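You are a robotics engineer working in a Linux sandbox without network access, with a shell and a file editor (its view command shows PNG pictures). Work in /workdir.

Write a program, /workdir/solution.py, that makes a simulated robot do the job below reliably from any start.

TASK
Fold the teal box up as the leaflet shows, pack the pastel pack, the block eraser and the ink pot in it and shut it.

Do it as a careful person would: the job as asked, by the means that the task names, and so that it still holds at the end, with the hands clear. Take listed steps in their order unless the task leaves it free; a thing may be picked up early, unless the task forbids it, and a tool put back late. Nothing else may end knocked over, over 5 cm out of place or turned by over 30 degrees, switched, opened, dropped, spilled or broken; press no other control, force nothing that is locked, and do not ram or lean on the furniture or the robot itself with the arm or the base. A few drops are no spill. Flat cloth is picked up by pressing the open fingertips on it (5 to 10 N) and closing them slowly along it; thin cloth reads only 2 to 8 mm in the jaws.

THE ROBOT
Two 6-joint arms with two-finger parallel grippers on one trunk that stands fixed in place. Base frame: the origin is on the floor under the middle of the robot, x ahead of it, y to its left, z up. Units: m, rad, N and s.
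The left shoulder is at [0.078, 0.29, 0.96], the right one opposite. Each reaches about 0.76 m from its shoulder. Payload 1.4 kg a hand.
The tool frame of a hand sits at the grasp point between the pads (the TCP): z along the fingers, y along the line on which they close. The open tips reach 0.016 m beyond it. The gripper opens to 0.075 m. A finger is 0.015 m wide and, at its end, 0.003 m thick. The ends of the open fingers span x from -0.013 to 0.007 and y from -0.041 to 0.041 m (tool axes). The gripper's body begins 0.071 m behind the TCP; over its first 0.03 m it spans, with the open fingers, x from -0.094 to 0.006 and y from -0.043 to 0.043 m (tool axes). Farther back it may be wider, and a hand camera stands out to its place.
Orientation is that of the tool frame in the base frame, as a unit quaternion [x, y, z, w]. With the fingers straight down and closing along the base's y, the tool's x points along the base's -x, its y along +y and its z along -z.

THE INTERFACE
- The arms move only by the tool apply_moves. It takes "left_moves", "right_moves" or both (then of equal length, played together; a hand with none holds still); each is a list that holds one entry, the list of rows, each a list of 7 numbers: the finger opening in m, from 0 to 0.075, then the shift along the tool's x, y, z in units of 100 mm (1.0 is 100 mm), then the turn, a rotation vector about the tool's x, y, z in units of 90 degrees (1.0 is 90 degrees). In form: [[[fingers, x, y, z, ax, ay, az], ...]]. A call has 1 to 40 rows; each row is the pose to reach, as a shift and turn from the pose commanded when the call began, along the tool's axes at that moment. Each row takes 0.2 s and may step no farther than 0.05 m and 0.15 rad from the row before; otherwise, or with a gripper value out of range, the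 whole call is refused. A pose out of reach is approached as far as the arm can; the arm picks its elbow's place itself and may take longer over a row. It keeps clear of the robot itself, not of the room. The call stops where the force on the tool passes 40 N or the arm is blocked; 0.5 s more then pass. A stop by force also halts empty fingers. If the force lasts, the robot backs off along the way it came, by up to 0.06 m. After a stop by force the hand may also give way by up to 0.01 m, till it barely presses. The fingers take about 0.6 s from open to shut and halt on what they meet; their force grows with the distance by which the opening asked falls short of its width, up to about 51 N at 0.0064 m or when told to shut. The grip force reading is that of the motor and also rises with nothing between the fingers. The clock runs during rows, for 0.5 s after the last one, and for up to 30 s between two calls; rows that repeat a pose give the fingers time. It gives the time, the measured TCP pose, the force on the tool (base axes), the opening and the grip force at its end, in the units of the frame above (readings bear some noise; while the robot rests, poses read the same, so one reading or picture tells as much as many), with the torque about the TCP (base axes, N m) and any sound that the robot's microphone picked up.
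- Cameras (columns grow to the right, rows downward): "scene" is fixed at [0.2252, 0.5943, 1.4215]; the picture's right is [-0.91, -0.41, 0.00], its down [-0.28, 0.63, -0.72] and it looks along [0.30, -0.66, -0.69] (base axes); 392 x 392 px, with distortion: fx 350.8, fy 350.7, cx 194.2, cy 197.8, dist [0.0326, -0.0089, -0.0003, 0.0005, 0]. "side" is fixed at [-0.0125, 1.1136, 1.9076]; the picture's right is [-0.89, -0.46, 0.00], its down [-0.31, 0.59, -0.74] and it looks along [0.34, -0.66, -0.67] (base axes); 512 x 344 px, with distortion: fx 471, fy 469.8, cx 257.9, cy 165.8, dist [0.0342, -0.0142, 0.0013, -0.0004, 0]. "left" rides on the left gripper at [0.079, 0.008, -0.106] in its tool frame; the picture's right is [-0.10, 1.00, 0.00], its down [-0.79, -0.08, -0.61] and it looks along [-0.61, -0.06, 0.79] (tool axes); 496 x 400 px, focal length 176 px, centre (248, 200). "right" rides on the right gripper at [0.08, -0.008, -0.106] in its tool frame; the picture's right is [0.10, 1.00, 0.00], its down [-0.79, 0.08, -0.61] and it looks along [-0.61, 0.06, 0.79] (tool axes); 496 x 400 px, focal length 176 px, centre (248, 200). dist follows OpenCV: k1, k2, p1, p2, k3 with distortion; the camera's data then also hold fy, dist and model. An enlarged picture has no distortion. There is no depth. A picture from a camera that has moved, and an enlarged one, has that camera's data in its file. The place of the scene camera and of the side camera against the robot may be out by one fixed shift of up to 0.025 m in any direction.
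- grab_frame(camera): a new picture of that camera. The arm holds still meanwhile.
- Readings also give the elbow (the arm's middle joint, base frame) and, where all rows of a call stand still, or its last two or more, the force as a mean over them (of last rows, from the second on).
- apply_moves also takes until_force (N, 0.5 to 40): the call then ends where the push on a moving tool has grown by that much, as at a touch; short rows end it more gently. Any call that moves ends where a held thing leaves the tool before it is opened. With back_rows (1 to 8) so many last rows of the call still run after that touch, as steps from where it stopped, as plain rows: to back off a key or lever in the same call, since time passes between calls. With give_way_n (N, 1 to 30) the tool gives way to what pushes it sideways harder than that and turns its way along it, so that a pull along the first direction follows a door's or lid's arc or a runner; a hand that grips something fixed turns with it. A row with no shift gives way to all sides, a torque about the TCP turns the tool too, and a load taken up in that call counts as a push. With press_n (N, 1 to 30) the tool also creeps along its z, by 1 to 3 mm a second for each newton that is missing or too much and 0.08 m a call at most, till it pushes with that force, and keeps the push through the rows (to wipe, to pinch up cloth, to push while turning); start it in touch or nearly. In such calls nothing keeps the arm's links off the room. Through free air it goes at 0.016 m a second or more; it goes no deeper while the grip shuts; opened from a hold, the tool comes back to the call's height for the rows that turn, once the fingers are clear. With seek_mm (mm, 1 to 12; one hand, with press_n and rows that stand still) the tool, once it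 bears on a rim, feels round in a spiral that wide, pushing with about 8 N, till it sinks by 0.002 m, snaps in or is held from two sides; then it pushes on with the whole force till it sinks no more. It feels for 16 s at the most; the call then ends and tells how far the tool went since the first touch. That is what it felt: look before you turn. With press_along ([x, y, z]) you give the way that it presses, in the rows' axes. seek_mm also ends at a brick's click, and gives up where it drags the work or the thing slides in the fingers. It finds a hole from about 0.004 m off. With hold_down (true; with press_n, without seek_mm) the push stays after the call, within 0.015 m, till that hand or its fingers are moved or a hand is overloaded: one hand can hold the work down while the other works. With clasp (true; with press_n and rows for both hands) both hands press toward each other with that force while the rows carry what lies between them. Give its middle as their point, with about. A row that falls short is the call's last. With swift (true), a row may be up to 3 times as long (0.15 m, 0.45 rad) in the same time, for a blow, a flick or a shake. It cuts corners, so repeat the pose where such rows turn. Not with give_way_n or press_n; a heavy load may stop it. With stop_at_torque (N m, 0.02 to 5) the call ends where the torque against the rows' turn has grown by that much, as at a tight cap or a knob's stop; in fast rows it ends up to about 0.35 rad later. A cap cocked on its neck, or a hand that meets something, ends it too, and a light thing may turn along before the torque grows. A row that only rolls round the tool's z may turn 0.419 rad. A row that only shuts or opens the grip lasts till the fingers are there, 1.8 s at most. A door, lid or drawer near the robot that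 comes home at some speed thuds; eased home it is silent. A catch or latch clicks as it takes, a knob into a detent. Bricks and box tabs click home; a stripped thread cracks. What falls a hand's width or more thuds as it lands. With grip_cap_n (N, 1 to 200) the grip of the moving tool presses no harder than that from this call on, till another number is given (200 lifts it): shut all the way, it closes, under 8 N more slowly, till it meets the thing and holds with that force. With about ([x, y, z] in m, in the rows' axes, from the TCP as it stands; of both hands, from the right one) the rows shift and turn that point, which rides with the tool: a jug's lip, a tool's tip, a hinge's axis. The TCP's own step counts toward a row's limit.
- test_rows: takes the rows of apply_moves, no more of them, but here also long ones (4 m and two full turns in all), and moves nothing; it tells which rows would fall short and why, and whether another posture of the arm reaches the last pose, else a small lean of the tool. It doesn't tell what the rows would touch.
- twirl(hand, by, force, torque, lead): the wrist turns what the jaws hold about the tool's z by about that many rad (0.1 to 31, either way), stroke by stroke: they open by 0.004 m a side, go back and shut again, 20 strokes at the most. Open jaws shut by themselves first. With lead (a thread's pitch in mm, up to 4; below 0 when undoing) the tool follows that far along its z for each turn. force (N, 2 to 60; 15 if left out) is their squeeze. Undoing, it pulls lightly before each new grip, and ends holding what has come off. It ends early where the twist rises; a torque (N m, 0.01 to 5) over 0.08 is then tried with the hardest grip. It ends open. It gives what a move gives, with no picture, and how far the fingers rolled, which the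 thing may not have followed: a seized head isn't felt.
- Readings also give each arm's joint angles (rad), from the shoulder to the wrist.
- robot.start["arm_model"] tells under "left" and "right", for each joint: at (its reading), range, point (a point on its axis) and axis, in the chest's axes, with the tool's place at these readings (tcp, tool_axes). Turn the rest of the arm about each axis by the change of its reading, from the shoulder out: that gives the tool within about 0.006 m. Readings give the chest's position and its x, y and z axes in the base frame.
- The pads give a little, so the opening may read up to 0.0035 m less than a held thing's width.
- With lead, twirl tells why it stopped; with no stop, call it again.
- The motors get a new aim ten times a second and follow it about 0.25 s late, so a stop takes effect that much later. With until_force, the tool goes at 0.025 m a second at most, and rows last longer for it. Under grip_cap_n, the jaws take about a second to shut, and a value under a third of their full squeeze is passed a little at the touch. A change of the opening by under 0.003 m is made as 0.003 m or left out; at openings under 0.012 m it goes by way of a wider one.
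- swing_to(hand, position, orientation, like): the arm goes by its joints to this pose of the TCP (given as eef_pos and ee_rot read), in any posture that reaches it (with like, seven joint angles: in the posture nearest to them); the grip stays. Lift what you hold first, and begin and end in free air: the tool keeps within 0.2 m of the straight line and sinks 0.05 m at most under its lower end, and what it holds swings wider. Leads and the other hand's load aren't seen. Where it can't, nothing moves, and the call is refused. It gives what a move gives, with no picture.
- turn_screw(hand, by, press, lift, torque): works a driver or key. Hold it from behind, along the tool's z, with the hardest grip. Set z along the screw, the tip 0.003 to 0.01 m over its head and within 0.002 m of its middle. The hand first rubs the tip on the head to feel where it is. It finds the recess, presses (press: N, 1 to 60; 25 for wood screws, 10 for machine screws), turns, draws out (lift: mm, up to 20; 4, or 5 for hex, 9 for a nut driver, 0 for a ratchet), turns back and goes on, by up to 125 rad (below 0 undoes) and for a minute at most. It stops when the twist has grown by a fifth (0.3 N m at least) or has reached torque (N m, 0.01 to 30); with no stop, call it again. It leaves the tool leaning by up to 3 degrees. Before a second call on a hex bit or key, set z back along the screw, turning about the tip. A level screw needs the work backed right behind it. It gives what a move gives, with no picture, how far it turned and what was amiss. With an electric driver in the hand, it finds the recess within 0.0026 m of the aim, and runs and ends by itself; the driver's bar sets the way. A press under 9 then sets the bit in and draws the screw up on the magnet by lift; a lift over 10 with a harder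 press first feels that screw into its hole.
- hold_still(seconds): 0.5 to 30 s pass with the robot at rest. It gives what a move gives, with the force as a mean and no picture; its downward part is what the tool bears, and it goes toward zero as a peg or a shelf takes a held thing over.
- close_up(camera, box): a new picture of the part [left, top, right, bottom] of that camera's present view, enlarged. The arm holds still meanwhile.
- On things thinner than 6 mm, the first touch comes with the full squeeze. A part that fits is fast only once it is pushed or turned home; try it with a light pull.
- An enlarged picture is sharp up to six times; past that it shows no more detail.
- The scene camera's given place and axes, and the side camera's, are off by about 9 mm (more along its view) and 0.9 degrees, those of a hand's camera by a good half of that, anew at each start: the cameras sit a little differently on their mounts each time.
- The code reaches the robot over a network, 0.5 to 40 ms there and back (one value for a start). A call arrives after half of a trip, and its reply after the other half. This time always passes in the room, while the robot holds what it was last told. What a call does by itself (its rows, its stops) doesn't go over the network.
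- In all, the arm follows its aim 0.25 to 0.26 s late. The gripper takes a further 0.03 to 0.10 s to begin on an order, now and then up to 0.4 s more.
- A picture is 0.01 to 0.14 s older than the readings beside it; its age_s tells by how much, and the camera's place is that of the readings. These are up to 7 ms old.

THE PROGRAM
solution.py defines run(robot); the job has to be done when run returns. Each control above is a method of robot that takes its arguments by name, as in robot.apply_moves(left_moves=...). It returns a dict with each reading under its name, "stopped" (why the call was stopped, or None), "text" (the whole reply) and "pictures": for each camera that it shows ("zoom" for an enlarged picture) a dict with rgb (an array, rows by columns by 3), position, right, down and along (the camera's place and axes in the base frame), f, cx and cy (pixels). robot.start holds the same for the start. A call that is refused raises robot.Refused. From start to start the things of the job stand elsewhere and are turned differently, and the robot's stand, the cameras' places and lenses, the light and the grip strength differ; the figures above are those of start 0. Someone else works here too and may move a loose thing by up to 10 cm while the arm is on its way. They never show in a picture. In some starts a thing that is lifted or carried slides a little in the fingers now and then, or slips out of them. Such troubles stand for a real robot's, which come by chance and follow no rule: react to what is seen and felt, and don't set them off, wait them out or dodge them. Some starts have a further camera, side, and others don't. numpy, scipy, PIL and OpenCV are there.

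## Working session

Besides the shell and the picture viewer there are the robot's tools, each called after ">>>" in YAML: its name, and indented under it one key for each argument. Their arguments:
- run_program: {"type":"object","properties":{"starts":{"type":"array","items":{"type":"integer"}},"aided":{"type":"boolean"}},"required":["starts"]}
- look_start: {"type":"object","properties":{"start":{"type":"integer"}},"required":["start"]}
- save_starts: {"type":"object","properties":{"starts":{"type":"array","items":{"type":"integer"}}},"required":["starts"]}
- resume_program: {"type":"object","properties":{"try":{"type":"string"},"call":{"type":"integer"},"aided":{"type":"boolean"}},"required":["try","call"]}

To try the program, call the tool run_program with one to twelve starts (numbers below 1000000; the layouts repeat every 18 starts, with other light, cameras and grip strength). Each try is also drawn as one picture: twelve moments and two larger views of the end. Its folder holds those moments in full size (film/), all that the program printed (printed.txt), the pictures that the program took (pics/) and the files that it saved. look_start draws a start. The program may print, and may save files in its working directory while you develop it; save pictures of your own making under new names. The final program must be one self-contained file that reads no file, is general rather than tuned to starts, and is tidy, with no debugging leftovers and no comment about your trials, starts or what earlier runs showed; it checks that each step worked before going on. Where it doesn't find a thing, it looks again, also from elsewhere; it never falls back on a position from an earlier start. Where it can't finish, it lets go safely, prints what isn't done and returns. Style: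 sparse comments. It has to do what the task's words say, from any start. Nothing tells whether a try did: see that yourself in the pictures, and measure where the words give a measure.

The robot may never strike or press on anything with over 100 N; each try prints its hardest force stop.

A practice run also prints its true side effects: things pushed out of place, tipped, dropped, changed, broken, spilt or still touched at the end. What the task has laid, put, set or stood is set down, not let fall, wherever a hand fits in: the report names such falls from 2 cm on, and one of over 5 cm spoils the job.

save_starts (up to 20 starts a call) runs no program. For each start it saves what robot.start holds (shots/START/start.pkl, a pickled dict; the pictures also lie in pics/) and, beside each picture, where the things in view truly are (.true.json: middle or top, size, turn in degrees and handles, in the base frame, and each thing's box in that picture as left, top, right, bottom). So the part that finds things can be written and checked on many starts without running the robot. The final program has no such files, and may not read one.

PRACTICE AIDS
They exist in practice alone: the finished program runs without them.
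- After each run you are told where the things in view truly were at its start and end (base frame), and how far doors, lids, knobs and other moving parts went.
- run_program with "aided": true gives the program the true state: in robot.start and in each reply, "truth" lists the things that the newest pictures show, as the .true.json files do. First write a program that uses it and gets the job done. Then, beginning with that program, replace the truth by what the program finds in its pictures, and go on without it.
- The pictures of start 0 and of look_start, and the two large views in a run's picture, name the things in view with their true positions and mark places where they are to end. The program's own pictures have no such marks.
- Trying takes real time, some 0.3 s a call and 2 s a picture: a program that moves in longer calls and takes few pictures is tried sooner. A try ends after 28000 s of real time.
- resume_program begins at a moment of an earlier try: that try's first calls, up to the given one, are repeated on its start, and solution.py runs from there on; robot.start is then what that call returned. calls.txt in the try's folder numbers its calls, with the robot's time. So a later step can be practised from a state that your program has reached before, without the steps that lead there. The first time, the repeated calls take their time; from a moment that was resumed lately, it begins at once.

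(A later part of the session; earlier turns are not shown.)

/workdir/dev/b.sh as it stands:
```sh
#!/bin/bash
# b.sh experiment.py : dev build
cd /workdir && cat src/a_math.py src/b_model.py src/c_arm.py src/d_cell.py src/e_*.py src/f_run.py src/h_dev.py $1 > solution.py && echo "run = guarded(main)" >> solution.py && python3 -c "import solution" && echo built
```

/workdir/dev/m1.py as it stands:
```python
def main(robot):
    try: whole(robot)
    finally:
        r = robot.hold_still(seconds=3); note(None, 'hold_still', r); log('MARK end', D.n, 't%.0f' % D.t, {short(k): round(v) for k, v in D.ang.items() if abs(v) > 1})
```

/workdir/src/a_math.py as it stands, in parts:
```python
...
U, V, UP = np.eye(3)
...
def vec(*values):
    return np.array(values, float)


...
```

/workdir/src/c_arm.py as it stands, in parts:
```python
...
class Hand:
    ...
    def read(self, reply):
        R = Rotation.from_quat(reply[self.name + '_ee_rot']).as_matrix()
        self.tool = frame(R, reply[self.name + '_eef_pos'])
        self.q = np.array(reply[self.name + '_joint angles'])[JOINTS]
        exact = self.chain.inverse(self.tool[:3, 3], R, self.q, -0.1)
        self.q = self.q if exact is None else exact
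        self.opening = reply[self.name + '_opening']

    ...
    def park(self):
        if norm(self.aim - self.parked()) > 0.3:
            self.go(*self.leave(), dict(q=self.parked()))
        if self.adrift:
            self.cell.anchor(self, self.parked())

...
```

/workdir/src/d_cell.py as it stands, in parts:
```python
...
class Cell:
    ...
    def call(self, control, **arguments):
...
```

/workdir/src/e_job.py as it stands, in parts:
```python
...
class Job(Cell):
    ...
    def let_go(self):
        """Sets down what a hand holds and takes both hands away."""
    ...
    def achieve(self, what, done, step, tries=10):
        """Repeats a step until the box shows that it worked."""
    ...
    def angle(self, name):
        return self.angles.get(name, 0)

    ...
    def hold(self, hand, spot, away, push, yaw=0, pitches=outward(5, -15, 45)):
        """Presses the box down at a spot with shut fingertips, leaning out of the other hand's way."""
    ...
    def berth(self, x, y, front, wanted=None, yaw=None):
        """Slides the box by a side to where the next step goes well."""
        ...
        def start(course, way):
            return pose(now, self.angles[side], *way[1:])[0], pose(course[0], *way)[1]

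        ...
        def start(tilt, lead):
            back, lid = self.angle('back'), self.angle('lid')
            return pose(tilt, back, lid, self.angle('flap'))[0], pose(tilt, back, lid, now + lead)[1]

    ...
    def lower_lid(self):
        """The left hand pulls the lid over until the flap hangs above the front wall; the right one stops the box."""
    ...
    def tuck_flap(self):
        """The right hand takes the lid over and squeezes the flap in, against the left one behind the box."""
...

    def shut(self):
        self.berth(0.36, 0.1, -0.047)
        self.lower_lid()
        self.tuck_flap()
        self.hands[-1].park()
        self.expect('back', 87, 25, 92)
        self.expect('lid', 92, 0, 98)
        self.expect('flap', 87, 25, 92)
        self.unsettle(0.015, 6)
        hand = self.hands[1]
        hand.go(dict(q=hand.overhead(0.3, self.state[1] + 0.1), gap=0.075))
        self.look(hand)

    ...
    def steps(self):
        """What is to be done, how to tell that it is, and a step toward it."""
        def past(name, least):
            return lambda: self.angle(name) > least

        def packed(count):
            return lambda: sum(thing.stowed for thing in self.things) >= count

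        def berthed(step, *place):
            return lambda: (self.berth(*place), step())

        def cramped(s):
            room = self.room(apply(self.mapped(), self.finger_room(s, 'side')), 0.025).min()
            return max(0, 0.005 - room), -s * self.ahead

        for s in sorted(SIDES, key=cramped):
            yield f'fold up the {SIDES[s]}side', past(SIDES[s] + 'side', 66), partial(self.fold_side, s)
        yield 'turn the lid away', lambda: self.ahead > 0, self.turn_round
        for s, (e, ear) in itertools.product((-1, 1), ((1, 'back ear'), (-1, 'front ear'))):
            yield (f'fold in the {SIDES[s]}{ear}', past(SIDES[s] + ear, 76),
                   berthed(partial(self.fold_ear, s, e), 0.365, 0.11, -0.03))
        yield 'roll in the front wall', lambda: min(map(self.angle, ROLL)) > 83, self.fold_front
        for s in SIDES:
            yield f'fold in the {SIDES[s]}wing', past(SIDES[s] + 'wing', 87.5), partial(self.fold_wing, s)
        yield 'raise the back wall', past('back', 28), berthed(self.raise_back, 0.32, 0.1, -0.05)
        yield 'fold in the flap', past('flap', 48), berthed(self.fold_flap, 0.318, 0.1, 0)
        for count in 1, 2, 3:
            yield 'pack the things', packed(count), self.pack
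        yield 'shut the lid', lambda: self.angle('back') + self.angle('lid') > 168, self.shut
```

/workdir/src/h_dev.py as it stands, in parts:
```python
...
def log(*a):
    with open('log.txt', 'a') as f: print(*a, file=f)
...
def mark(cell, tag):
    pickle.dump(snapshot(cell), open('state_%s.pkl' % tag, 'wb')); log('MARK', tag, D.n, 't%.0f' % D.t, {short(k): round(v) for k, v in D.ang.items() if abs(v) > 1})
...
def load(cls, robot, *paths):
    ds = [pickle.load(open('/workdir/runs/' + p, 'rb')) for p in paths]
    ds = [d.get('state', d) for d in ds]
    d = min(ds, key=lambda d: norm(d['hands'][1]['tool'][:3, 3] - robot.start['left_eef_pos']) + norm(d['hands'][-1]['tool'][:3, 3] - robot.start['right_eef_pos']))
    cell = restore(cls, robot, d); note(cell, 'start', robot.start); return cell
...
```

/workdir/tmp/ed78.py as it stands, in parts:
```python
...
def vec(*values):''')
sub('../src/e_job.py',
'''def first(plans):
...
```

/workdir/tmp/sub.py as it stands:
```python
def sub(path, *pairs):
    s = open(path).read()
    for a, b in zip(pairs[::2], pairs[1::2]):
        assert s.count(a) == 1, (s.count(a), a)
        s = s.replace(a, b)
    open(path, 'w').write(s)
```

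>>> resume_program:
  try: "073_start108"
  call: 474
  aided: true

```text
start 108: the program ran to its end; ended at 1012 s after 0 calls; force stops 0; side effects: none; picture: runs/074_start108/film.png
truly, at the start (base frame, m): teal box middle [0.411, 0.104, 0.741], turned -85.0 degrees; pastel pack middle [0.433, -0.11, 0.748], turned -36.0 degrees; teal box inside top [0.413, 0.104, 0.743], turned -85.0 degrees; block eraser middle [0.319, -0.12, 0.748], turned 38.0 degrees; ink pot middle [0.638, -0.056, 0.755], turned 167.0 degrees; teal box wall top middle [0.301, 0.094, 0.741], turned to -0.0 degrees (shut 90.0, open 0.0); teal box front wall middle [0.326, 0.096, 0.741], turned to -0.0 degrees (shut 90.0, open 0.0); teal box inner wall middle [0.276, 0.092, 0.741], turned to 0.0 degrees (shut 90.0, open 0.0); teal box right front ear middle [0.334, -0.026, 0.741], turned to -0.0 degrees (shut 90.0, open 0.0); teal box left front ear middle [0.313, 0.219, 0.741], turned to -0.0 degrees (shut 90.0, open 0.0); teal box left side middle [0.4, 0.227, 0.741], turned to 0.0 degrees (shut 90.0, open 0.0); teal box right side middle [0.422, -0.019, 0.741], turned to 0.0 degrees (shut 90.0, open 0.0); teal box back wall middle [0.496, 0.111, 0.741], turned to -0.0 degrees (shut 90.0, open 0.0); teal box left back ear middle [0.485, 0.234, 0.741], turned to 0.0 degrees (shut 90.0, open 0.0); teal box right back ear middle [0.506, -0.011, 0.741], turned to 0.0 degrees (shut 90.0, open 0.0); teal box lid middle [0.577, 0.118, 0.741], turned to -0.0 degrees (shut 90.0, open 0.0)
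truly, at the end (base frame, m): teal box middle [0.357, 0.112, 0.741], turned -88.0 degrees; pastel pack middle [0.356, 0.063, 0.751], turned -88.0 degrees; teal box inside top [0.359, 0.112, 0.743], turned -88.0 degrees; block eraser middle [0.354, 0.122, 0.751], turned -88.0 degrees; ink pot middle [0.35, 0.171, 0.758], turned -89.0 degrees; folded red t-shirt middle [0.445, 0.42, 0.771], turned -89.0 degrees; teal box left lid wing middle [0.358, 0.209, 0.776], turned to 90.4 degrees (shut 90.0, open 0.0); folded red t-shirt middle [0.455, 0.424, 0.75], turned -91.0 degrees; teal box left side middle [0.355, 0.214, 0.763], turned to 89.0 degrees (shut 90.0, open 0.0); teal box left front ear middle [0.294, 0.185, 0.763], turned to 89.5 degrees (shut 90.0, open 0.0); teal box left back ear middle [0.416, 0.191, 0.763], turned to 89.2 degrees (shut 90.0, open 0.0); teal box wall top middle [0.296, 0.11, 0.785], turned to 85.1 degrees (shut 90.0, open 0.0); teal box lid flap middle [0.305, 0.111, 0.781], turned to 90.4 degrees (shut 90.0, open 0.0); teal box lid middle [0.365, 0.112, 0.791], turned to 86.9 degrees (shut 90.0, open 0.0); teal box front wall middle [0.293, 0.11, 0.763], turned to 89.3 degrees (shut 90.0, open 0.0); teal box inner wall middle [0.3, 0.11, 0.764], turned to 94.0 degrees (shut 90.0, open 0.0)
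truly, parts that move: teal box wall top turns from 90 (shut) to 0 (open) degrees: -0 at the start, -0 to 96.7 on the way, 85.1 at the end; teal box front wall turns from 90 (shut) to 0 (open) degrees: -0 at the start, -0 to 91.5 on the way, 89.3 at the end; teal box inner wall turns from 90 (shut) to 0 (open) degrees: 0 at the start, 0 to 110 on the way, 94 at the end; teal box right front ear turns from 90 (shut) to 0 (open) degrees: -0 at the start, -2.5 to 144.6 on the way, 89.5 at the end; teal box left front ear turns from 90 (shut) to 0 (open) degrees: -0 at the start, -2.4 to 146.1 on the way, 89.5 at the end; teal box left side turns from 90 (shut) to 0 (open) degrees: 0 at the start, 0 to 135.5 on the way, 89 at the end; teal box right side turns from 90 (shut) to 0 (open) degrees: 0 at the start, 0 to 135.6 on the way, 88.8 at the end; teal box back wall turns from 90 (shut) to 0 (open) degrees: -0 at the start, -0.3 to 90.6 on the way, 86.4 at the end
```

```bash
cd /workdir && cat runs/074_start108/log.txt runs/074_start108/printed.txt
```

```text
Traceback (most recent call last):
  File "solution.py", line 2059, in run
    try: main(robot)
         ~~~~^^^^^^^
  File "solution.py", line 2069, in main
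    j = Job(robot); note(j, 'start', robot.start)
  File "solution.py", line 690, in __init__
    self.hands = {s: Hand(self, name.strip(), robot.start) for s, name in SIDES.items()}
                     ~~~~^^^^^^^^^^^^^^^^^^^^^^^^^^^^^^^^^
  File "solution.py", line 472, in __init__
    self.mount = np.linalg.inv(self.sent) @ View(start['pictures'][name]).pose
                                                 ~~~~~~~~~~~~~~~~~^^^^^^
KeyError: 'left'
```

```bash
cd /workdir && python3 - <<'EOF'
s=open('dev/x11.py').read()
s=s.replace("    j = Job(robot); note", """    start = dict(robot.start); start['pictures'] = {n: robot.grab_frame(camera=n)['pictures'][n] for n in ('left', 'right')}
    j = Job(type('R', (), dict(start=start))); j.robot = robot; note""")
open('dev/x11.py','w').write(s)
EOF
dev/b.sh dev/x11.py
```

```text
built
```

>>> resume_program:
  try: "073_start108"
  call: 474
  aided: true

```text
start 108: the program ran to its end; ended at 1065 s after 42 calls; force stops 0; side effects: none; picture: runs/075_start108/film.png
truly, at the start (base frame, m): teal box middle [0.411, 0.104, 0.741], turned -85.0 degrees; pastel pack middle [0.433, -0.11, 0.748], turned -36.0 degrees; teal box inside top [0.413, 0.104, 0.743], turned -85.0 degrees; block eraser middle [0.319, -0.12, 0.748], turned 38.0 degrees; ink pot middle [0.638, -0.056, 0.755], turned 167.0 degrees; teal box wall top middle [0.301, 0.094, 0.741], turned to -0.0 degrees (shut 90.0, open 0.0); teal box front wall middle [0.326, 0.096, 0.741], turned to -0.0 degrees (shut 90.0, open 0.0); teal box inner wall middle [0.276, 0.092, 0.741], turned to 0.0 degrees (shut 90.0, open 0.0); teal box right front ear middle [0.334, -0.026, 0.741], turned to -0.0 degrees (shut 90.0, open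 0.0); teal box left front ear middle [0.313, 0.219, 0.741], turned to -0.0 degrees (shut 90.0, open 0.0); teal box left side middle [0.4, 0.227, 0.741], turned to 0.0 degrees (shut 90.0, open 0.0); teal box right side middle [0.422, -0.019, 0.741], turned to 0.0 degrees (shut 90.0, open 0.0); teal box back wall middle [0.496, 0.111, 0.741], turned to -0.0 degrees (shut 90.0, open 0.0); teal box left back ear middle [0.485, 0.234, 0.741], turned to 0.0 degrees (shut 90.0, open 0.0); teal box right back ear middle [0.506, -0.011, 0.741], turned to 0.0 degrees (shut 90.0, open 0.0); teal box lid middle [0.577, 0.118, 0.741], turned to -0.0 degrees (shut 90.0, open 0.0)
truly, at the end (base frame, m): teal box middle [0.357, 0.112, 0.741], turned -88.0 degrees; teal box inside top [0.359, 0.112, 0.743], turned -88.0 degrees; teal box wall top middle [0.296, 0.11, 0.785], turned to 85.1 degrees (shut 90.0, open 0.0); teal box left lid wing middle [0.359, 0.209, 0.768], turned to 90.4 degrees (shut 90.0, open 0.0); teal box lid middle [0.365, 0.112, 0.784], turned to 93.1 degrees (shut 90.0, open 0.0); teal box left side middle [0.354, 0.214, 0.763], turned to 89.7 degrees (shut 90.0, open 0.0); teal box lid flap middle [0.305, 0.11, 0.767], turned to 86.4 degrees (shut 90.0, open 0.0); teal box front wall middle [0.293, 0.11, 0.763], turned to 89.3 degrees (shut 90.0, open 0.0); teal box back wall middle [0.423, 0.114, 0.763], turned to 87.0 degrees (shut 90.0, open 0.0); teal box right lid wing middle [0.365, 0.015, 0.768], turned to 88.7 degrees (shut 90.0, open 0.0); teal box right side middle [0.36, 0.01, 0.763], turned to 89.7 degrees (shut 90.0, open 0.0); folded red t-shirt middle [0.445, 0.42, 0.771], turned -89.0 degrees; folded red t-shirt middle [0.455, 0.424,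 0.75], turned -91.0 degrees
truly, parts that move: teal box wall top turns from 90 (shut) to 0 (open) degrees: -0 at the start, -0 to 85.1 on the way, 85.1 at the end; teal box front wall turns from 90 (shut) to 0 (open) degrees: -0 at the start, -0 to 89.3 on the way, 89.3 at the end; teal box inner wall turns from 90 (shut) to 0 (open) degrees: 0 at the start, 0 to 94 on the way, 94 at the end; teal box right front ear turns from 90 (shut) to 0 (open) degrees: -0 at the start, -0 to -0 on the way, -0 at the end; teal box left front ear turns from 90 (shut) to 0 (open) degrees: -0 at the start, -0 to -0 on the way, -0 at the end; teal box left side turns from 90 (shut) to 0 (open) degrees: 0 at the start, 0 to 89.7 on the way, 89.7 at the end; teal box right side turns from 90 (shut) to 0 (open) degrees: 0 at the start, 0 to 89.7 on the way, 89.7 at the end; teal box back wall turns from 90 (shut) to 0 (open) degrees: -0 at the start, -0 to 89.2 on the way, 87 at the end
```

```bash
cd /workdir && cat runs/075_start108/log.txt runs/075_start108/printed.txt | cut -c1-260
```

```text
teal box [0.357 0.112 0.741] None -88.0 0
pastel pack [0.356 0.063 0.751] None -88.0 0
folded red t-shirt [0.445 0.42  0.771] None -89.0 0
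teal box left lid wing [0.358 0.209 0.776] 90.4 None None
folded red t-shirt [0.455 0.424 0.75 ] None -91.0 0
teal box left side [0.355 0.214 0.763] 89.0 None None
teal box wall top [0.296 0.11  0.785] 85.1 None None
teal box lid flap [0.305 0.111 0.781] 90.4 None None
teal box lid [0.365 0.112 0.791] 86.9 None None
teal box front wall [0.293 0.11  0.763] 89.3 None None
teal box back wall [0.423 0.114 0.763] 86.4 None None
painting t-shirt [0.517 0.674 0.766] None None None
tips -2.1,3.2 -2.0,3.5 -2.1,3.8 -2.0,3.5 -2.1,3.2 | - -7.4,3.5 -8.3,3.0 -8.5,3.5 - |
tips - - - - - | - - - - - |
25 look l 113 0.87 top 89(85) inner 89(94) LFE 89(nan) RFE 89(nan) LBE 88(nan) RBE 88(nan) flap 87(90) | box 0.357 0.112 2 t0 LW 90 LS 89 top 85 flap 90 lid 87 front 89 back 86 RW 89 RS 89 inner 94
{'front': 89, 'top': 89, 'inner': 89, 'left side': 89, 'left front ear': 89, 'right side': 89, 'right front ear': 89, 'left back ear': 88, 'right back ear': 88, 'left wing': 91, 'right wing': 91, 'back': np.float64(87.1429111827727), 'lid': np.float64(85.69036
MARK a 25 t1028 {'LW': 90, 'LS': 89, 'top': 85, 'flap': 90, 'lid': 87, 'front': 89, 'back': 86, 'RW': 89, 'RS': 89, 'inner': 94}
28 look r 157 0.88 top 89(85) inner 89(94) LFE 89(nan) RFE 89(nan) LBE 88(nan) RBE 88(nan) flap 87(90) | 
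29 hold r@-37,-5,52 e-2,-5,-7 f0,0,0 g0 | 
30 press 4 r@-38,-6,48 e-2,-6,-11 f0,-1,-1 g0 | lid 89
31 press 6 r@-39,-8,43 e-4,-8,-16 f0,-1,-2 g0 | flap 88 lid 91
32 press 9 r@-40,-10,37 e-5,-10,-22 f0,-2,-3 g0 | flap 86 lid 93 back 88
33 press 12 r@-42,-11,33 e-6,-11,-26 f0,-2,-5 g0 | back 89
34 held r@-42,-11,33 e-6,-11,-26 f0,-2,-5 g0 | 
35 eased r@-41,-8,37 e-6,-8,-22 f0,-2,6 g0 | 
36 off r@-37,-4,73 e-2,-4,-6 f0,0,1 g0 | back 87
38 later r@-105,-507,242 e-3,0,2 f0,0,-2 g0 | 
40 look l 104 0.87 top 89(85) inner 89(94) LFE 89(nan) RFE 89(nan) LBE 88(nan) RBE 88(nan) lid 90(93) | 
{'front': 89, 'top': 89, 'inner': 89, 'left side': 89, 'left front ear': 89, 'right side': 89, 'right front ear': 89, 'left back ear': 88, 'right back ear': 88, 'left wing': 91, 'right wing': 91, 'back': np.float64(88.779684102653), 'lid': np.float64(89.904497
```

```bash
cd /workdir && cp -r src tmp/src_bak_073 && cd tmp && cat > ed79.py <<'EOF'
from sub import sub
sub('../src/e_job.py',
'''    def shut(self):
        self.berth(0.36, 0.1, -0.047)
        self.lower_lid()
        self.tuck_flap()
        self.hands[-1].park()
''',
'''    def closure(self):
        """180 when the lid is level."""
        return self.angle('back') + self.angle('lid')

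    def shut(self):
        """Tucks the lid in, or presses it home where its flap already holds it."""
        if self.closure() > 166:
            self.hold(self.hands[-1], vec(-0.037, 0, 0.053), -V, -min(6 + self.attempt, 10) * UP)
            self.call('hold_still', seconds=4)
        else:
            self.berth(0.36, 0.1, -0.047)
            self.lower_lid()
            self.tuck_flap()
        self.hands[-1].park()
''',
'''lambda: self.angle('back') + self.angle('lid') > 168, self.shut''', '''lambda: self.closure() > 176, self.shut''')
EOF
python3 ed79.py; cd ..; cat > dev/x11.py <<'EOF'
def main(robot):
    j = load(Job, robot, '075_start108/state_a.pkl')
    j.achieve(*list(j.steps())[-1])
    j.let_go(); j.call('hold_still', seconds=10); mark(j, 'end'); log(j.closure())
EOF
dev/b.sh dev/x11.py; grep -n "" runs/075_start108/calls.txt | sed -n '495,503p'
```

```text
built
495:495 1024.2 s swing_to
496:496 1024.2 s grab_frame
497:497 1025.0 s swing_to
498:498 1025.1 s grab_frame
499:499 1026.6 s swing_to
500:500 1028.0 s swing_to
501:501 1028.0 s grab_frame
502:502 1030.3 s apply_moves
503:503 1034.6 s apply_moves
```

>>> resume_program:
  try: "075_start108"
  call: 501
  aided: true

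```text
start 108: the program ran to its end; ended at 1028 s after 0 calls; force stops 0; side effects: none; picture: runs/076_start108/film.png
truly, at the start (base frame, m): teal box middle [0.411, 0.104, 0.741], turned -85.0 degrees; pastel pack middle [0.433, -0.11, 0.748], turned -36.0 degrees; teal box inside top [0.413, 0.104, 0.743], turned -85.0 degrees; block eraser middle [0.319, -0.12, 0.748], turned 38.0 degrees; ink pot middle [0.638, -0.056, 0.755], turned 167.0 degrees; teal box wall top middle [0.301, 0.094, 0.741], turned to -0.0 degrees (shut 90.0, open 0.0); teal box front wall middle [0.326, 0.096, 0.741], turned to -0.0 degrees (shut 90.0, open 0.0); teal box inner wall middle [0.276, 0.092, 0.741], turned to 0.0 degrees (shut 90.0, open 0.0); teal box right front ear middle [0.334, -0.026, 0.741], turned to -0.0 degrees (shut 90.0, open 0.0); teal box left front ear middle [0.313, 0.219, 0.741], turned to -0.0 degrees (shut 90.0, open 0.0); teal box left side middle [0.4, 0.227, 0.741], turned to 0.0 degrees (shut 90.0, open 0.0); teal box right side middle [0.422, -0.019, 0.741], turned to 0.0 degrees (shut 90.0, open 0.0); teal box back wall middle [0.496, 0.111, 0.741], turned to -0.0 degrees (shut 90.0, open 0.0); teal box left back ear middle [0.485, 0.234, 0.741], turned to 0.0 degrees (shut 90.0, open 0.0); teal box right back ear middle [0.506, -0.011, 0.741], turned to 0.0 degrees (shut 90.0, open 0.0); teal box lid middle [0.577, 0.118, 0.741], turned to -0.0 degrees (shut 90.0, open 0.0)
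truly, at the end (base frame, m): teal box middle [0.357, 0.112, 0.741], turned -88.0 degrees; pastel pack middle [0.356, 0.063, 0.751], turned -88.0 degrees; teal box wall top middle [0.296, 0.11, 0.785], turned to 85.1 degrees (shut 90.0, open 0.0); teal box left lid wing middle [0.358, 0.209, 0.776], turned to 90.4 degrees (shut 90.0, open 0.0); teal box lid flap middle [0.305, 0.111, 0.781], turned to 90.4 degrees (shut 90.0, open 0.0); teal box lid middle [0.365, 0.112, 0.791], turned to 86.9 degrees (shut 90.0, open 0.0); teal box left side middle [0.355, 0.214, 0.763], turned to 89.0 degrees (shut 90.0, open 0.0); teal box front wall middle [0.293, 0.11, 0.763], turned to 89.3 degrees (shut 90.0, open 0.0); teal box back wall middle [0.423, 0.114, 0.763], turned to 86.4 degrees (shut 90.0, open 0.0); teal box right lid wing middle [0.364, 0.015, 0.776], turned to 88.7 degrees (shut 90.0, open 0.0); teal box right side middle [0.36, 0.01, 0.763], turned to 88.8 degrees (shut 90.0, open 0.0); folded red t-shirt middle [0.445, 0.42, 0.771], turned -89.0 degrees; folded red t-shirt middle [0.455, 0.424, 0.75], turned -91.0 degrees
truly, parts that move: teal box wall top turns from 90 (shut) to 0 (open) degrees: -0 at the start, -0 to 85.1 on the way, 85.1 at the end; teal box front wall turns from 90 (shut) to 0 (open) degrees: -0 at the start, -0 to 89.3 on the way, 89.3 at the end; teal box inner wall turns from 90 (shut) to 0 (open) degrees: 0 at the start, 0 to 0 on the way, 0 at the end; teal box right front ear turns from 90 (shut) to 0 (open) degrees: -0 at the start, -0 to -0 on the way, -0 at the end; teal box left front ear turns from 90 (shut) to 0 (open) degrees: -0 at the start, -0 to -0 on the way, -0 at the end; teal box left side turns from 90 (shut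) to 0 (open) degrees: 0 at the start, 0 to 89 on the way, 89 at the end; teal box right side turns from 90 (shut) to 0 (open) degrees: 0 at the start, 0 to 88.8 on the way, 88.8 at the end; teal box back wall turns from 90 (shut) to 0 (open) degrees: -0 at the start, -0 to 86.4 on the way, 86.4 at the end
```

```bash
cd /workdir && cat runs/076_start108/log.txt runs/076_start108/printed.txt | cut -c1-200 | sed -E 's/[LR][FB]E [0-9]+\(nan\) //g'
```

```text
Traceback (most recent call last):
  File "solution.py", line 2068, in run
    try: main(robot)
         ~~~~^^^^^^^
  File "solution.py", line 2079, in main
    j.achieve(*list(j.steps())[-1])
               ~~~~^^^^^^^^^^^
  File "solution.py", line 1952, in steps
    for s in sorted(SIDES, key=cramped):
             ~~~~~~^^^^^^^^^^^^^^^^^^^^
  File "solution.py", line 1949, in cramped
    room = self.room(apply(self.mapped(), self.finger_room(s, 'side')), 0.025).min()
                           ~~~~~~~~~~~^^
  File "solution.py", line 719, in mapped
    return self.first_place @ np.linalg.inv(self.box(self.state[28:])) @ self.box(state)
           ^^^^^^^^^^^^^^^^
AttributeError: 'Job' object has no attribute 'first_place'
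```

```bash
cd /workdir && sed -i 's/j.achieve(\*list(j.steps())\[-1\])/j.achieve("shut", lambda: j.closure() > 176, j.shut)/' dev/x11.py && dev/b.sh dev/x11.py
```

```text
built
```

>>> resume_program:
  try: "075_start108"
  call: 501
  aided: true

```text
start 108: the program ran to its end; ended at 1069 s after 13 calls; force stops 0; side effects: none; picture: runs/077_start108/film.png
truly, at the start (base frame, m): teal box middle [0.411, 0.104, 0.741], turned -85.0 degrees; pastel pack middle [0.433, -0.11, 0.748], turned -36.0 degrees; teal box inside top [0.413, 0.104, 0.743], turned -85.0 degrees; block eraser middle [0.319, -0.12, 0.748], turned 38.0 degrees; ink pot middle [0.638, -0.056, 0.755], turned 167.0 degrees; teal box wall top middle [0.301, 0.094, 0.741], turned to -0.0 degrees (shut 90.0, open 0.0); teal box front wall middle [0.326, 0.096, 0.741], turned to -0.0 degrees (shut 90.0, open 0.0); teal box inner wall middle [0.276, 0.092, 0.741], turned to 0.0 degrees (shut 90.0, open 0.0); teal box right front ear middle [0.334, -0.026, 0.741], turned to -0.0 degrees (shut 90.0, open 0.0); teal box left front ear middle [0.313, 0.219, 0.741], turned to -0.0 degrees (shut 90.0, open 0.0); teal box left side middle [0.4, 0.227, 0.741], turned to 0.0 degrees (shut 90.0, open 0.0); teal box right side middle [0.422, -0.019, 0.741], turned to 0.0 degrees (shut 90.0, open 0.0); teal box back wall middle [0.496, 0.111, 0.741], turned to -0.0 degrees (shut 90.0, open 0.0); teal box left back ear middle [0.485, 0.234, 0.741], turned to 0.0 degrees (shut 90.0, open 0.0); teal box right back ear middle [0.506, -0.011, 0.741], turned to 0.0 degrees (shut 90.0, open 0.0); teal box lid middle [0.577, 0.118, 0.741], turned to -0.0 degrees (shut 90.0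, open 0.0)
truly, at the end (base frame, m): teal box middle [0.357, 0.112, 0.741], turned -88.0 degrees; teal box inside top [0.359, 0.112, 0.743], turned -88.0 degrees; folded red t-shirt middle [0.445, 0.42, 0.771], turned -89.0 degrees; folded red t-shirt middle [0.455, 0.424, 0.75], turned -91.0 degrees; teal box left side middle [0.355, 0.214, 0.763], turned to 89.4 degrees (shut 90.0, open 0.0); teal box left lid wing middle [0.359, 0.209, 0.768], turned to 90.4 degrees (shut 90.0, open 0.0); teal box wall top middle [0.296, 0.11, 0.785], turned to 85.1 degrees (shut 90.0, open 0.0); teal box lid middle [0.365, 0.112, 0.784], turned to 93.5 degrees (shut 90.0, open 0.0); teal box lid flap middle [0.305, 0.11, 0.766], turned to 86.0 degrees (shut 90.0, open 0.0); teal box front wall middle [0.293, 0.11, 0.763], turned to 89.3 degrees (shut 90.0, open 0.0); teal box back wall middle [0.423, 0.114, 0.763], turned to 87.1 degrees (shut 90.0, open 0.0); painting t-shirt middle [0.517, 0.674, 0.766], its own corners (two of the hem, then the upper outer ends) [[0.535, 0.666, 0.741], [0.501, 0.725, 0.741], [0.479, 0.761, 0.745], [0.583, 0.601, 0.741]], the middle of its top edge [0.517, 0.789, 0.741], 24% lying open
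truly, parts that move: teal box wall top turns from 90 (shut) to 0 (open) degrees: -0 at the start, -0 to 85.1 on the way, 85.1 at the end; teal box front wall turns from 90 (shut) to 0 (open) degrees: -0 at the start, -0 to 89.3 on the way, 89.3 at the end; teal box inner wall turns from 90 (shut) to 0 (open) degrees: 0 at the start, 0 to 94 on the way, 94 at the end; teal box right front ear turns from 90 (shut) to 0 (open) degrees: -0 at the start, -0 to -0 on the way, -0 at the end; teal box left front ear turns from 90 (shut) to 0 (open) degrees: -0 at the start, -0 to -0 on the way, -0 at the end; teal box left side turns from 90 (shut) to 0 (open) degrees: 0 at the start, 0 to 89.4 on the way, 89.4 at the end; teal box right side turns from 90 (shut) to 0 (open) degrees: 0 at the start, 0 to 89.4 on the way, 89.4 at the end; teal box back wall turns from 90 (shut) to 0 (open) degrees: -0 at the start, -0 to 87.7 on the way, 87.1 at the end
```

```bash
cd /workdir && cat runs/077_start108/log.txt runs/077_start108/printed.txt | sed -E 's/[LR][FB]E [0-9]+\(nan\) //g' | cut -c1-200
```

```text
30 look r 158 0.89 top 89(85) inner 89(94) flap 87(90) | box 0.357 0.112 2 t0 LW 90 LS 89 top 85 flap 90 lid 87 front 89 back 86 RW 89 RS 89 inner 94
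31 hold r@-40,-3,37 e-3,-3,-16 f0,-2,-2 g0 | flap 86 lid 93 back 88
35 look l 152 0.70 top 89(85) inner 89(94) back 91(87) lid 88(94) flap 67(86) | 
MARK end 38 t1069 {'LW': 90, 'LS': 89, 'top': 85, 'flap': 86, 'lid': 94, 'front': 89, 'back': 87, 'RW': 89, 'RS': 89, 'inner': 94}
178.89517409511228
```

```bash
cd /workdir && sed -i 's/vec(-0.037, 0, 0.053), -V, -min(6 + self.attempt, 10)/vec(-0.037, 0, 0.05), -V, -min(5 + self.attempt, 10)/' src/e_job.py && dev/b.sh dev/m1.py
```

```text
built
```

>>> run_program:
  starts: [120,121,122,123,124,125,126,127,128,129,130,131]
  aided: true

```text
start 120: the program ran to its end; ended at 1104 s after 535 calls; force stops 0; side effects: none; picture: runs/078_start120/film.png
truly, at the start (base frame, m): teal box middle [0.433, 0.058, 0.742], turned 87.0 degrees; pastel pack middle [0.268, -0.112, 0.748], turned 77.0 degrees; teal box inside top [0.432, 0.058, 0.743], turned 87.0 degrees; block eraser middle [0.353, -0.169, 0.748], turned 7.0 degrees; ink pot middle [0.378, -0.236, 0.755], turned 95.0 degrees; teal box lid middle [0.267, 0.068, 0.742], turned to 0.1 degrees (shut 90.0, open 0.0); teal box lid flap middle [0.191, 0.073, 0.742], turned to -0.0 degrees (shut 90.0, open 0.0); teal box back wall middle [0.348, 0.063, 0.742], turned to -0.0 degrees (shut 90.0, open 0.0); teal box left lid wing middle [0.258, -0.045, 0.742], turned to 0.0 degrees (shut 90.0, open 0.0); teal box right lid wing middle [0.272, 0.181, 0.742], turned to 0.0 degrees (shut 90.0, open 0.0); teal box left back ear middle [0.341, -0.06, 0.742], turned to 0.0 degrees (shut 90.0, open 0.0); teal box right back ear middle [0.356, 0.186, 0.742], turned to 0.0 degrees (shut 90.0, open 0.0); teal box left side middle [0.426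, -0.065, 0.742], turned to -0.0 degrees (shut 90.0, open 0.0); teal box right side middle [0.441, 0.181, 0.742], turned to -0.0 degrees (shut 90.0, open 0.0); folded red t-shirt middle [0.345, 0.32, 0.771], turned -89.0 degrees; teal box front wall middle [0.519, 0.053, 0.742], turned to -0.1 degrees (shut 90.0, open 0.0)
truly, at the end (base frame, m): teal box middle [0.368, 0.093, 0.741], turned -90.0 degrees; pastel pack middle [0.364, 0.045, 0.751], turned 90.0 degrees; teal box inside top [0.369, 0.093, 0.743], turned -90.0 degrees; ink pot middle [0.356, 0.14, 0.758], turned -178.0 degrees; folded red t-shirt middle [0.344, 0.342, 0.771], turned -84.0 degrees; folded red t-shirt middle [0.36, 0.329, 0.75], turned -93.0 degrees; painting t-shirt middle [0.417, 0.574, 0.766], its own corners (two of the hem, then the upper outer ends) [[0.435, 0.566, 0.741], [0.401, 0.625, 0.741], [0.379, 0.661, 0.745], [0.483, 0.501, 0.741]], the middle of its top edge [0.417, 0.689, 0.741], 24% lying open; teal box left lid wing middle [0.371, 0.19, 0.771], turned to 90.3 degrees (shut 90.0, open 0.0); teal box left side middle [0.367, 0.195, 0.763], turned to 89.3 degrees (shut 90.0, open 0.0); teal box left front ear middle [0.306, 0.167, 0.763], turned to 89.5 degrees (shut 90.0, open 0.0); teal box left back ear middle [0.428, 0.171, 0.763], turned to 89.3 degrees (shut 90.0, open 0.0); teal box wall top middle [0.307, 0.093, 0.785], turned to 80.2 degrees (shut 90.0, open 0.0); teal box lid flap middle [0.315, 0.093, 0.771], turned to 87.8 degrees (shut 90.0, open 0.0); teal box lid middle [0.375, 0.093, 0.786], turned to 91.3 degrees (shut 90.0, open 0.0); teal box inner wall middle [0.31, 0.093, 0.765], turned to 98.7 degrees (shut 90.0, open 0.0); teal box front wall middle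 [0.303, 0.093, 0.763], turned to 89.4 degrees (shut 90.0, open 0.0)
truly, parts that move: teal box lid turns from 90 (shut) to 0 (open) degrees: 0.1 at the start, -0.6 to 91.3 on the way, 91.3 at the end; teal box lid flap turns from 90 (shut) to 0 (open) degrees: -0 at the start, -0 to 119.6 on the way, 87.8 at the end; teal box back wall turns from 90 (shut) to 0 (open) degrees: -0 at the start, -0.5 to 90.6 on the way, 86.9 at the end; teal box left lid wing turns from 90 (shut) to 0 (open) degrees: 0 at the start, 0 to 152.5 on the way, 90.3 at the end; teal box right lid wing turns from 90 (shut) to 0 (open) degrees: 0 at the start, 0 to 156.8 on the way, 93.4 at the end; teal box left back ear turns from 90 (shut) to 0 (open) degrees: 0 at the start, -2.1 to 145.4 on the way, 89.3 at the end; teal box right back ear turns from 90 (shut) to 0 (open) degrees: 0 at the start, -1.1 to 146.3 on the way, 89.3 at the end; teal box left side turns from 90 (shut) to 0 (open) degrees: -0 at the start, -0 to 135.4 on the way, 89.3 at the end
Setback while trying to fold in the right front ear: a move was cut short.
Setback while trying to fold in the right front ear: a move was cut short.
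The box is folded, packed and shut.

start 121: the program ran to its end; ended at 1120 s after 527 calls; force stops 0; side effects: none; picture: runs/078_start121/film.png
truly, at the start (base frame, m): teal box middle [0.392, 0.167, 0.742], turned -108.0 degrees; pastel pack middle [0.302, -0.051, 0.748], turned 155.0 degrees; teal box inside top [0.394, 0.166, 0.743], turned -108.0 degrees; block eraser middle [0.578, -0.058, 0.748], turned -28.0 degrees; ink pot middle [0.397, -0.092, 0.755], turned 95.0 degrees; teal box front wall middle [0.311, 0.193, 0.742], turned to -0.1 degrees (shut 90.0, open 0.0); teal box wall top middle [0.287, 0.201, 0.742], turned to 0.0 degrees (shut 90.0, open 0.0); teal box inner wall middle [0.264, 0.209, 0.742], turned to 0.0 degrees (shut 90.0, open 0.0); teal box left front ear middle [0.347, 0.311, 0.742], turned to -0.0 degrees (shut 90.0, open 0.0); teal box left side middle [0.43, 0.284, 0.742], turned to -0.0 degrees (shut 90.0, open 0.0); teal box right side middle [0.354, 0.05, 0.742], turned to -0.0 degrees (shut 90.0, open 0.0); teal box right front ear middle [0.27, 0.077, 0.742], turned to -0.0 degrees (shut 90.0, open 0.0); teal box back wall middle [0.474, 0.14, 0.742], turned to -0.0 degrees (shut 90.0, open 0.0); teal box right back ear middle [0.435, 0.023, 0.742], turned to 0.0 degrees (shut 90.0, open 0.0); teal box left back ear middle [0.511, 0.257, 0.742], turned to 0.0 degrees (shut 90.0, open 0.0); folded red t-shirt middle [0.395, 0.42, 0.771], turned -89.0 degrees
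truly, at the end (base frame, m): teal box middle [0.355, 0.098, 0.741], turned -93.0 degrees; pastel pack middle [0.36, 0.049, 0.751], turned 88.0 degrees; teal box inside top [0.356, 0.098, 0.743], turned -93.0 degrees; block eraser middle [0.351, 0.106, 0.751], turned -79.0 degrees; ink pot middle [0.344, 0.154, 0.758], turned 176.0 degrees; folded red t-shirt middle [0.395, 0.42, 0.771], turned -89.0 degrees; folded red t-shirt middle [0.405, 0.425, 0.75], turned -91.0 degrees; teal box left lid wing middle [0.363, 0.194, 0.771], turned to 92.1 degrees (shut 90.0, open 0.0); teal box left side middle [0.36, 0.199, 0.763], turned to 89.2 degrees (shut 90.0, open 0.0); teal box left front ear middle [0.297, 0.175, 0.763], turned to 89.5 degrees (shut 90.0, open 0.0); teal box left back ear middle [0.419, 0.172, 0.763], turned to 89.3 degrees (shut 90.0, open 0.0); teal box wall top middle [0.294, 0.101, 0.785], turned to 86.2 degrees (shut 90.0, open 0.0); teal box lid flap middle [0.302, 0.1, 0.772], turned to 88.1 degrees (shut 90.0, open 0.0); teal box lid middle [0.362, 0.097, 0.787], turned to 90.9 degrees (shut 90.0, open 0.0); teal box front wall middle [0.29, 0.101, 0.763], turned to 89.3 degrees (shut 90.0, open 0.0); teal box inner wall middle [0.298, 0.101, 0.764], turned to 92.8 degrees (shut 90.0, open 0.0)
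truly, parts that move: teal box front wall turns from 90 (shut) to 0 (open) degrees: -0.1 at the start, -0.1 to 91.5 on the way, 89.3 at the end; teal box wall top turns from 90 (shut) to 0 (open) degrees: 0 at the start, 0 to 94.6 on the way, 86.2 at the end; teal box inner wall turns from 90 (shut) to 0 (open) degrees: 0 at the start, 0 to 110.7 on the way, 92.8 at the end; teal box left front ear turns from 90 (shut) to 0 (open) degrees: -0 at the start, -0.3 to 144.1 on the way, 89.5 at the end; teal box left side turns from 90 (shut) to 0 (open) degrees: -0 at the start, -0 to 134.2 on the way, 89.2 at the end; teal box right side turns from 90 (shut) to 0 (open) degrees: -0 at the start, -0 to 134.1 on the way, 89 at the end; teal box right front ear turns from 90 (shut) to 0 (open) degrees: -0 at the start, -0.1 to 146.2 on the way, 89.5 at the end; teal box back wall turns from 90 (shut) to 0 (open) degrees: -0 at the start, -0.6 to 90.6 on the way, 86.9 at the end
Setback while trying to fold up the right side: a move was cut short.
Setback while trying to pack the things: the ink pot found no place in the box.
The box is folded, packed and shut.

start 122: the program ran to its end; ended at 1102 s after 515 calls; force stops 0; side effects: none; picture: runs/078_start122/film.png
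truly, at the start (base frame, m): teal box middle [0.446, 0.194, 0.741], turned -60.0 degrees; pastel pack middle [0.291, 0.002, 0.748], turned 13.0 degrees; teal box inside top [0.447, 0.195, 0.743], turned -60.0 degrees; block eraser middle [0.358, -0.025, 0.748], turned 165.0 degrees; ink pot middle [0.472, -0.02, 0.755], turned 28.0 degrees; teal box inner wall middle [0.329, 0.127, 0.741], turned to 0.0 degrees (shut 90.0, open 0.0); teal box right front ear middle [0.431, 0.044, 0.741], turned to -0.0 degrees (shut 90.0, open 0.0); teal box wall top middle [0.35, 0.139, 0.741], turned to -0.0 degrees (shut 90.0, open 0.0); teal box front wall middle [0.372, 0.152, 0.741], turned to -0.0 degrees (shut 90.0, open 0.0); teal box left front ear middle [0.309, 0.258, 0.741], turned to -0.0 degrees (shut 90.0, open 0.0); teal box left side middle [0.385, 0.301, 0.741], turned to 0.0 degrees (shut 90.0, open 0.0); teal box right side middle [0.507, 0.087, 0.741], turned to 0.0 degrees (shut 90.0, open 0.0); teal box left back ear middle [0.459, 0.343, 0.741], turned to 0.0 degrees (shut 90.0, open 0.0); teal box back wall middle [0.52, 0.237, 0.741], turned to -0.0 degrees (shut 90.0, open 0.0); teal box right back ear middle [0.581, 0.13, 0.741], turned to 0.0 degrees (shut 90.0, open 0.0); teal box left lid wing middle [0.537, 0.376, 0.741], turned to 0.0 degrees (shut 90.0, open 0.0)
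truly, at the end (base frame, m): teal box middle [0.362, 0.099, 0.741], turned -91.0 degrees; pastel pack middle [0.366, 0.048, 0.751], turned -91.0 degrees; teal box inside top [0.364, 0.099, 0.743], turned -91.0 degrees; block eraser middle [0.365, 0.097, 0.751], turned -106.0 degrees; ink pot middle [0.357, 0.152, 0.758], turned 89.0 degrees; folded red t-shirt middle [0.445, 0.52, 0.771], turned -89.0 degrees; teal box left lid wing middle [0.368, 0.196, 0.769], turned to 91.1 degrees (shut 90.0, open 0.0); teal box left side middle [0.363, 0.201, 0.763], turned to 90.0 degrees (shut 90.0, open 0.0); teal box left front ear middle [0.302, 0.174, 0.763], turned to 89.5 degrees (shut 90.0, open 0.0); folded red t-shirt middle [0.455, 0.525, 0.75], turned -91.0 degrees; teal box left back ear middle [0.424, 0.176, 0.763], turned to 89.3 degrees (shut 90.0, open 0.0); teal box wall top middle [0.301, 0.1, 0.785], turned to 85.5 degrees (shut 90.0, open 0.0); teal box lid middle [0.37, 0.099, 0.785], turned to 92.2 degrees (shut 90.0, open 0.0); teal box lid flap middle [0.31, 0.1, 0.769], turned to 87.1 degrees (shut 90.0, open 0.0); teal box inner wall middle [0.305, 0.1, 0.764], turned to 93.5 degrees (shut 90.0, open 0.0); teal box front wall middle [0.298, 0.1, 0.763], turned to 89.3 degrees (shut 90.0, open 0.0)
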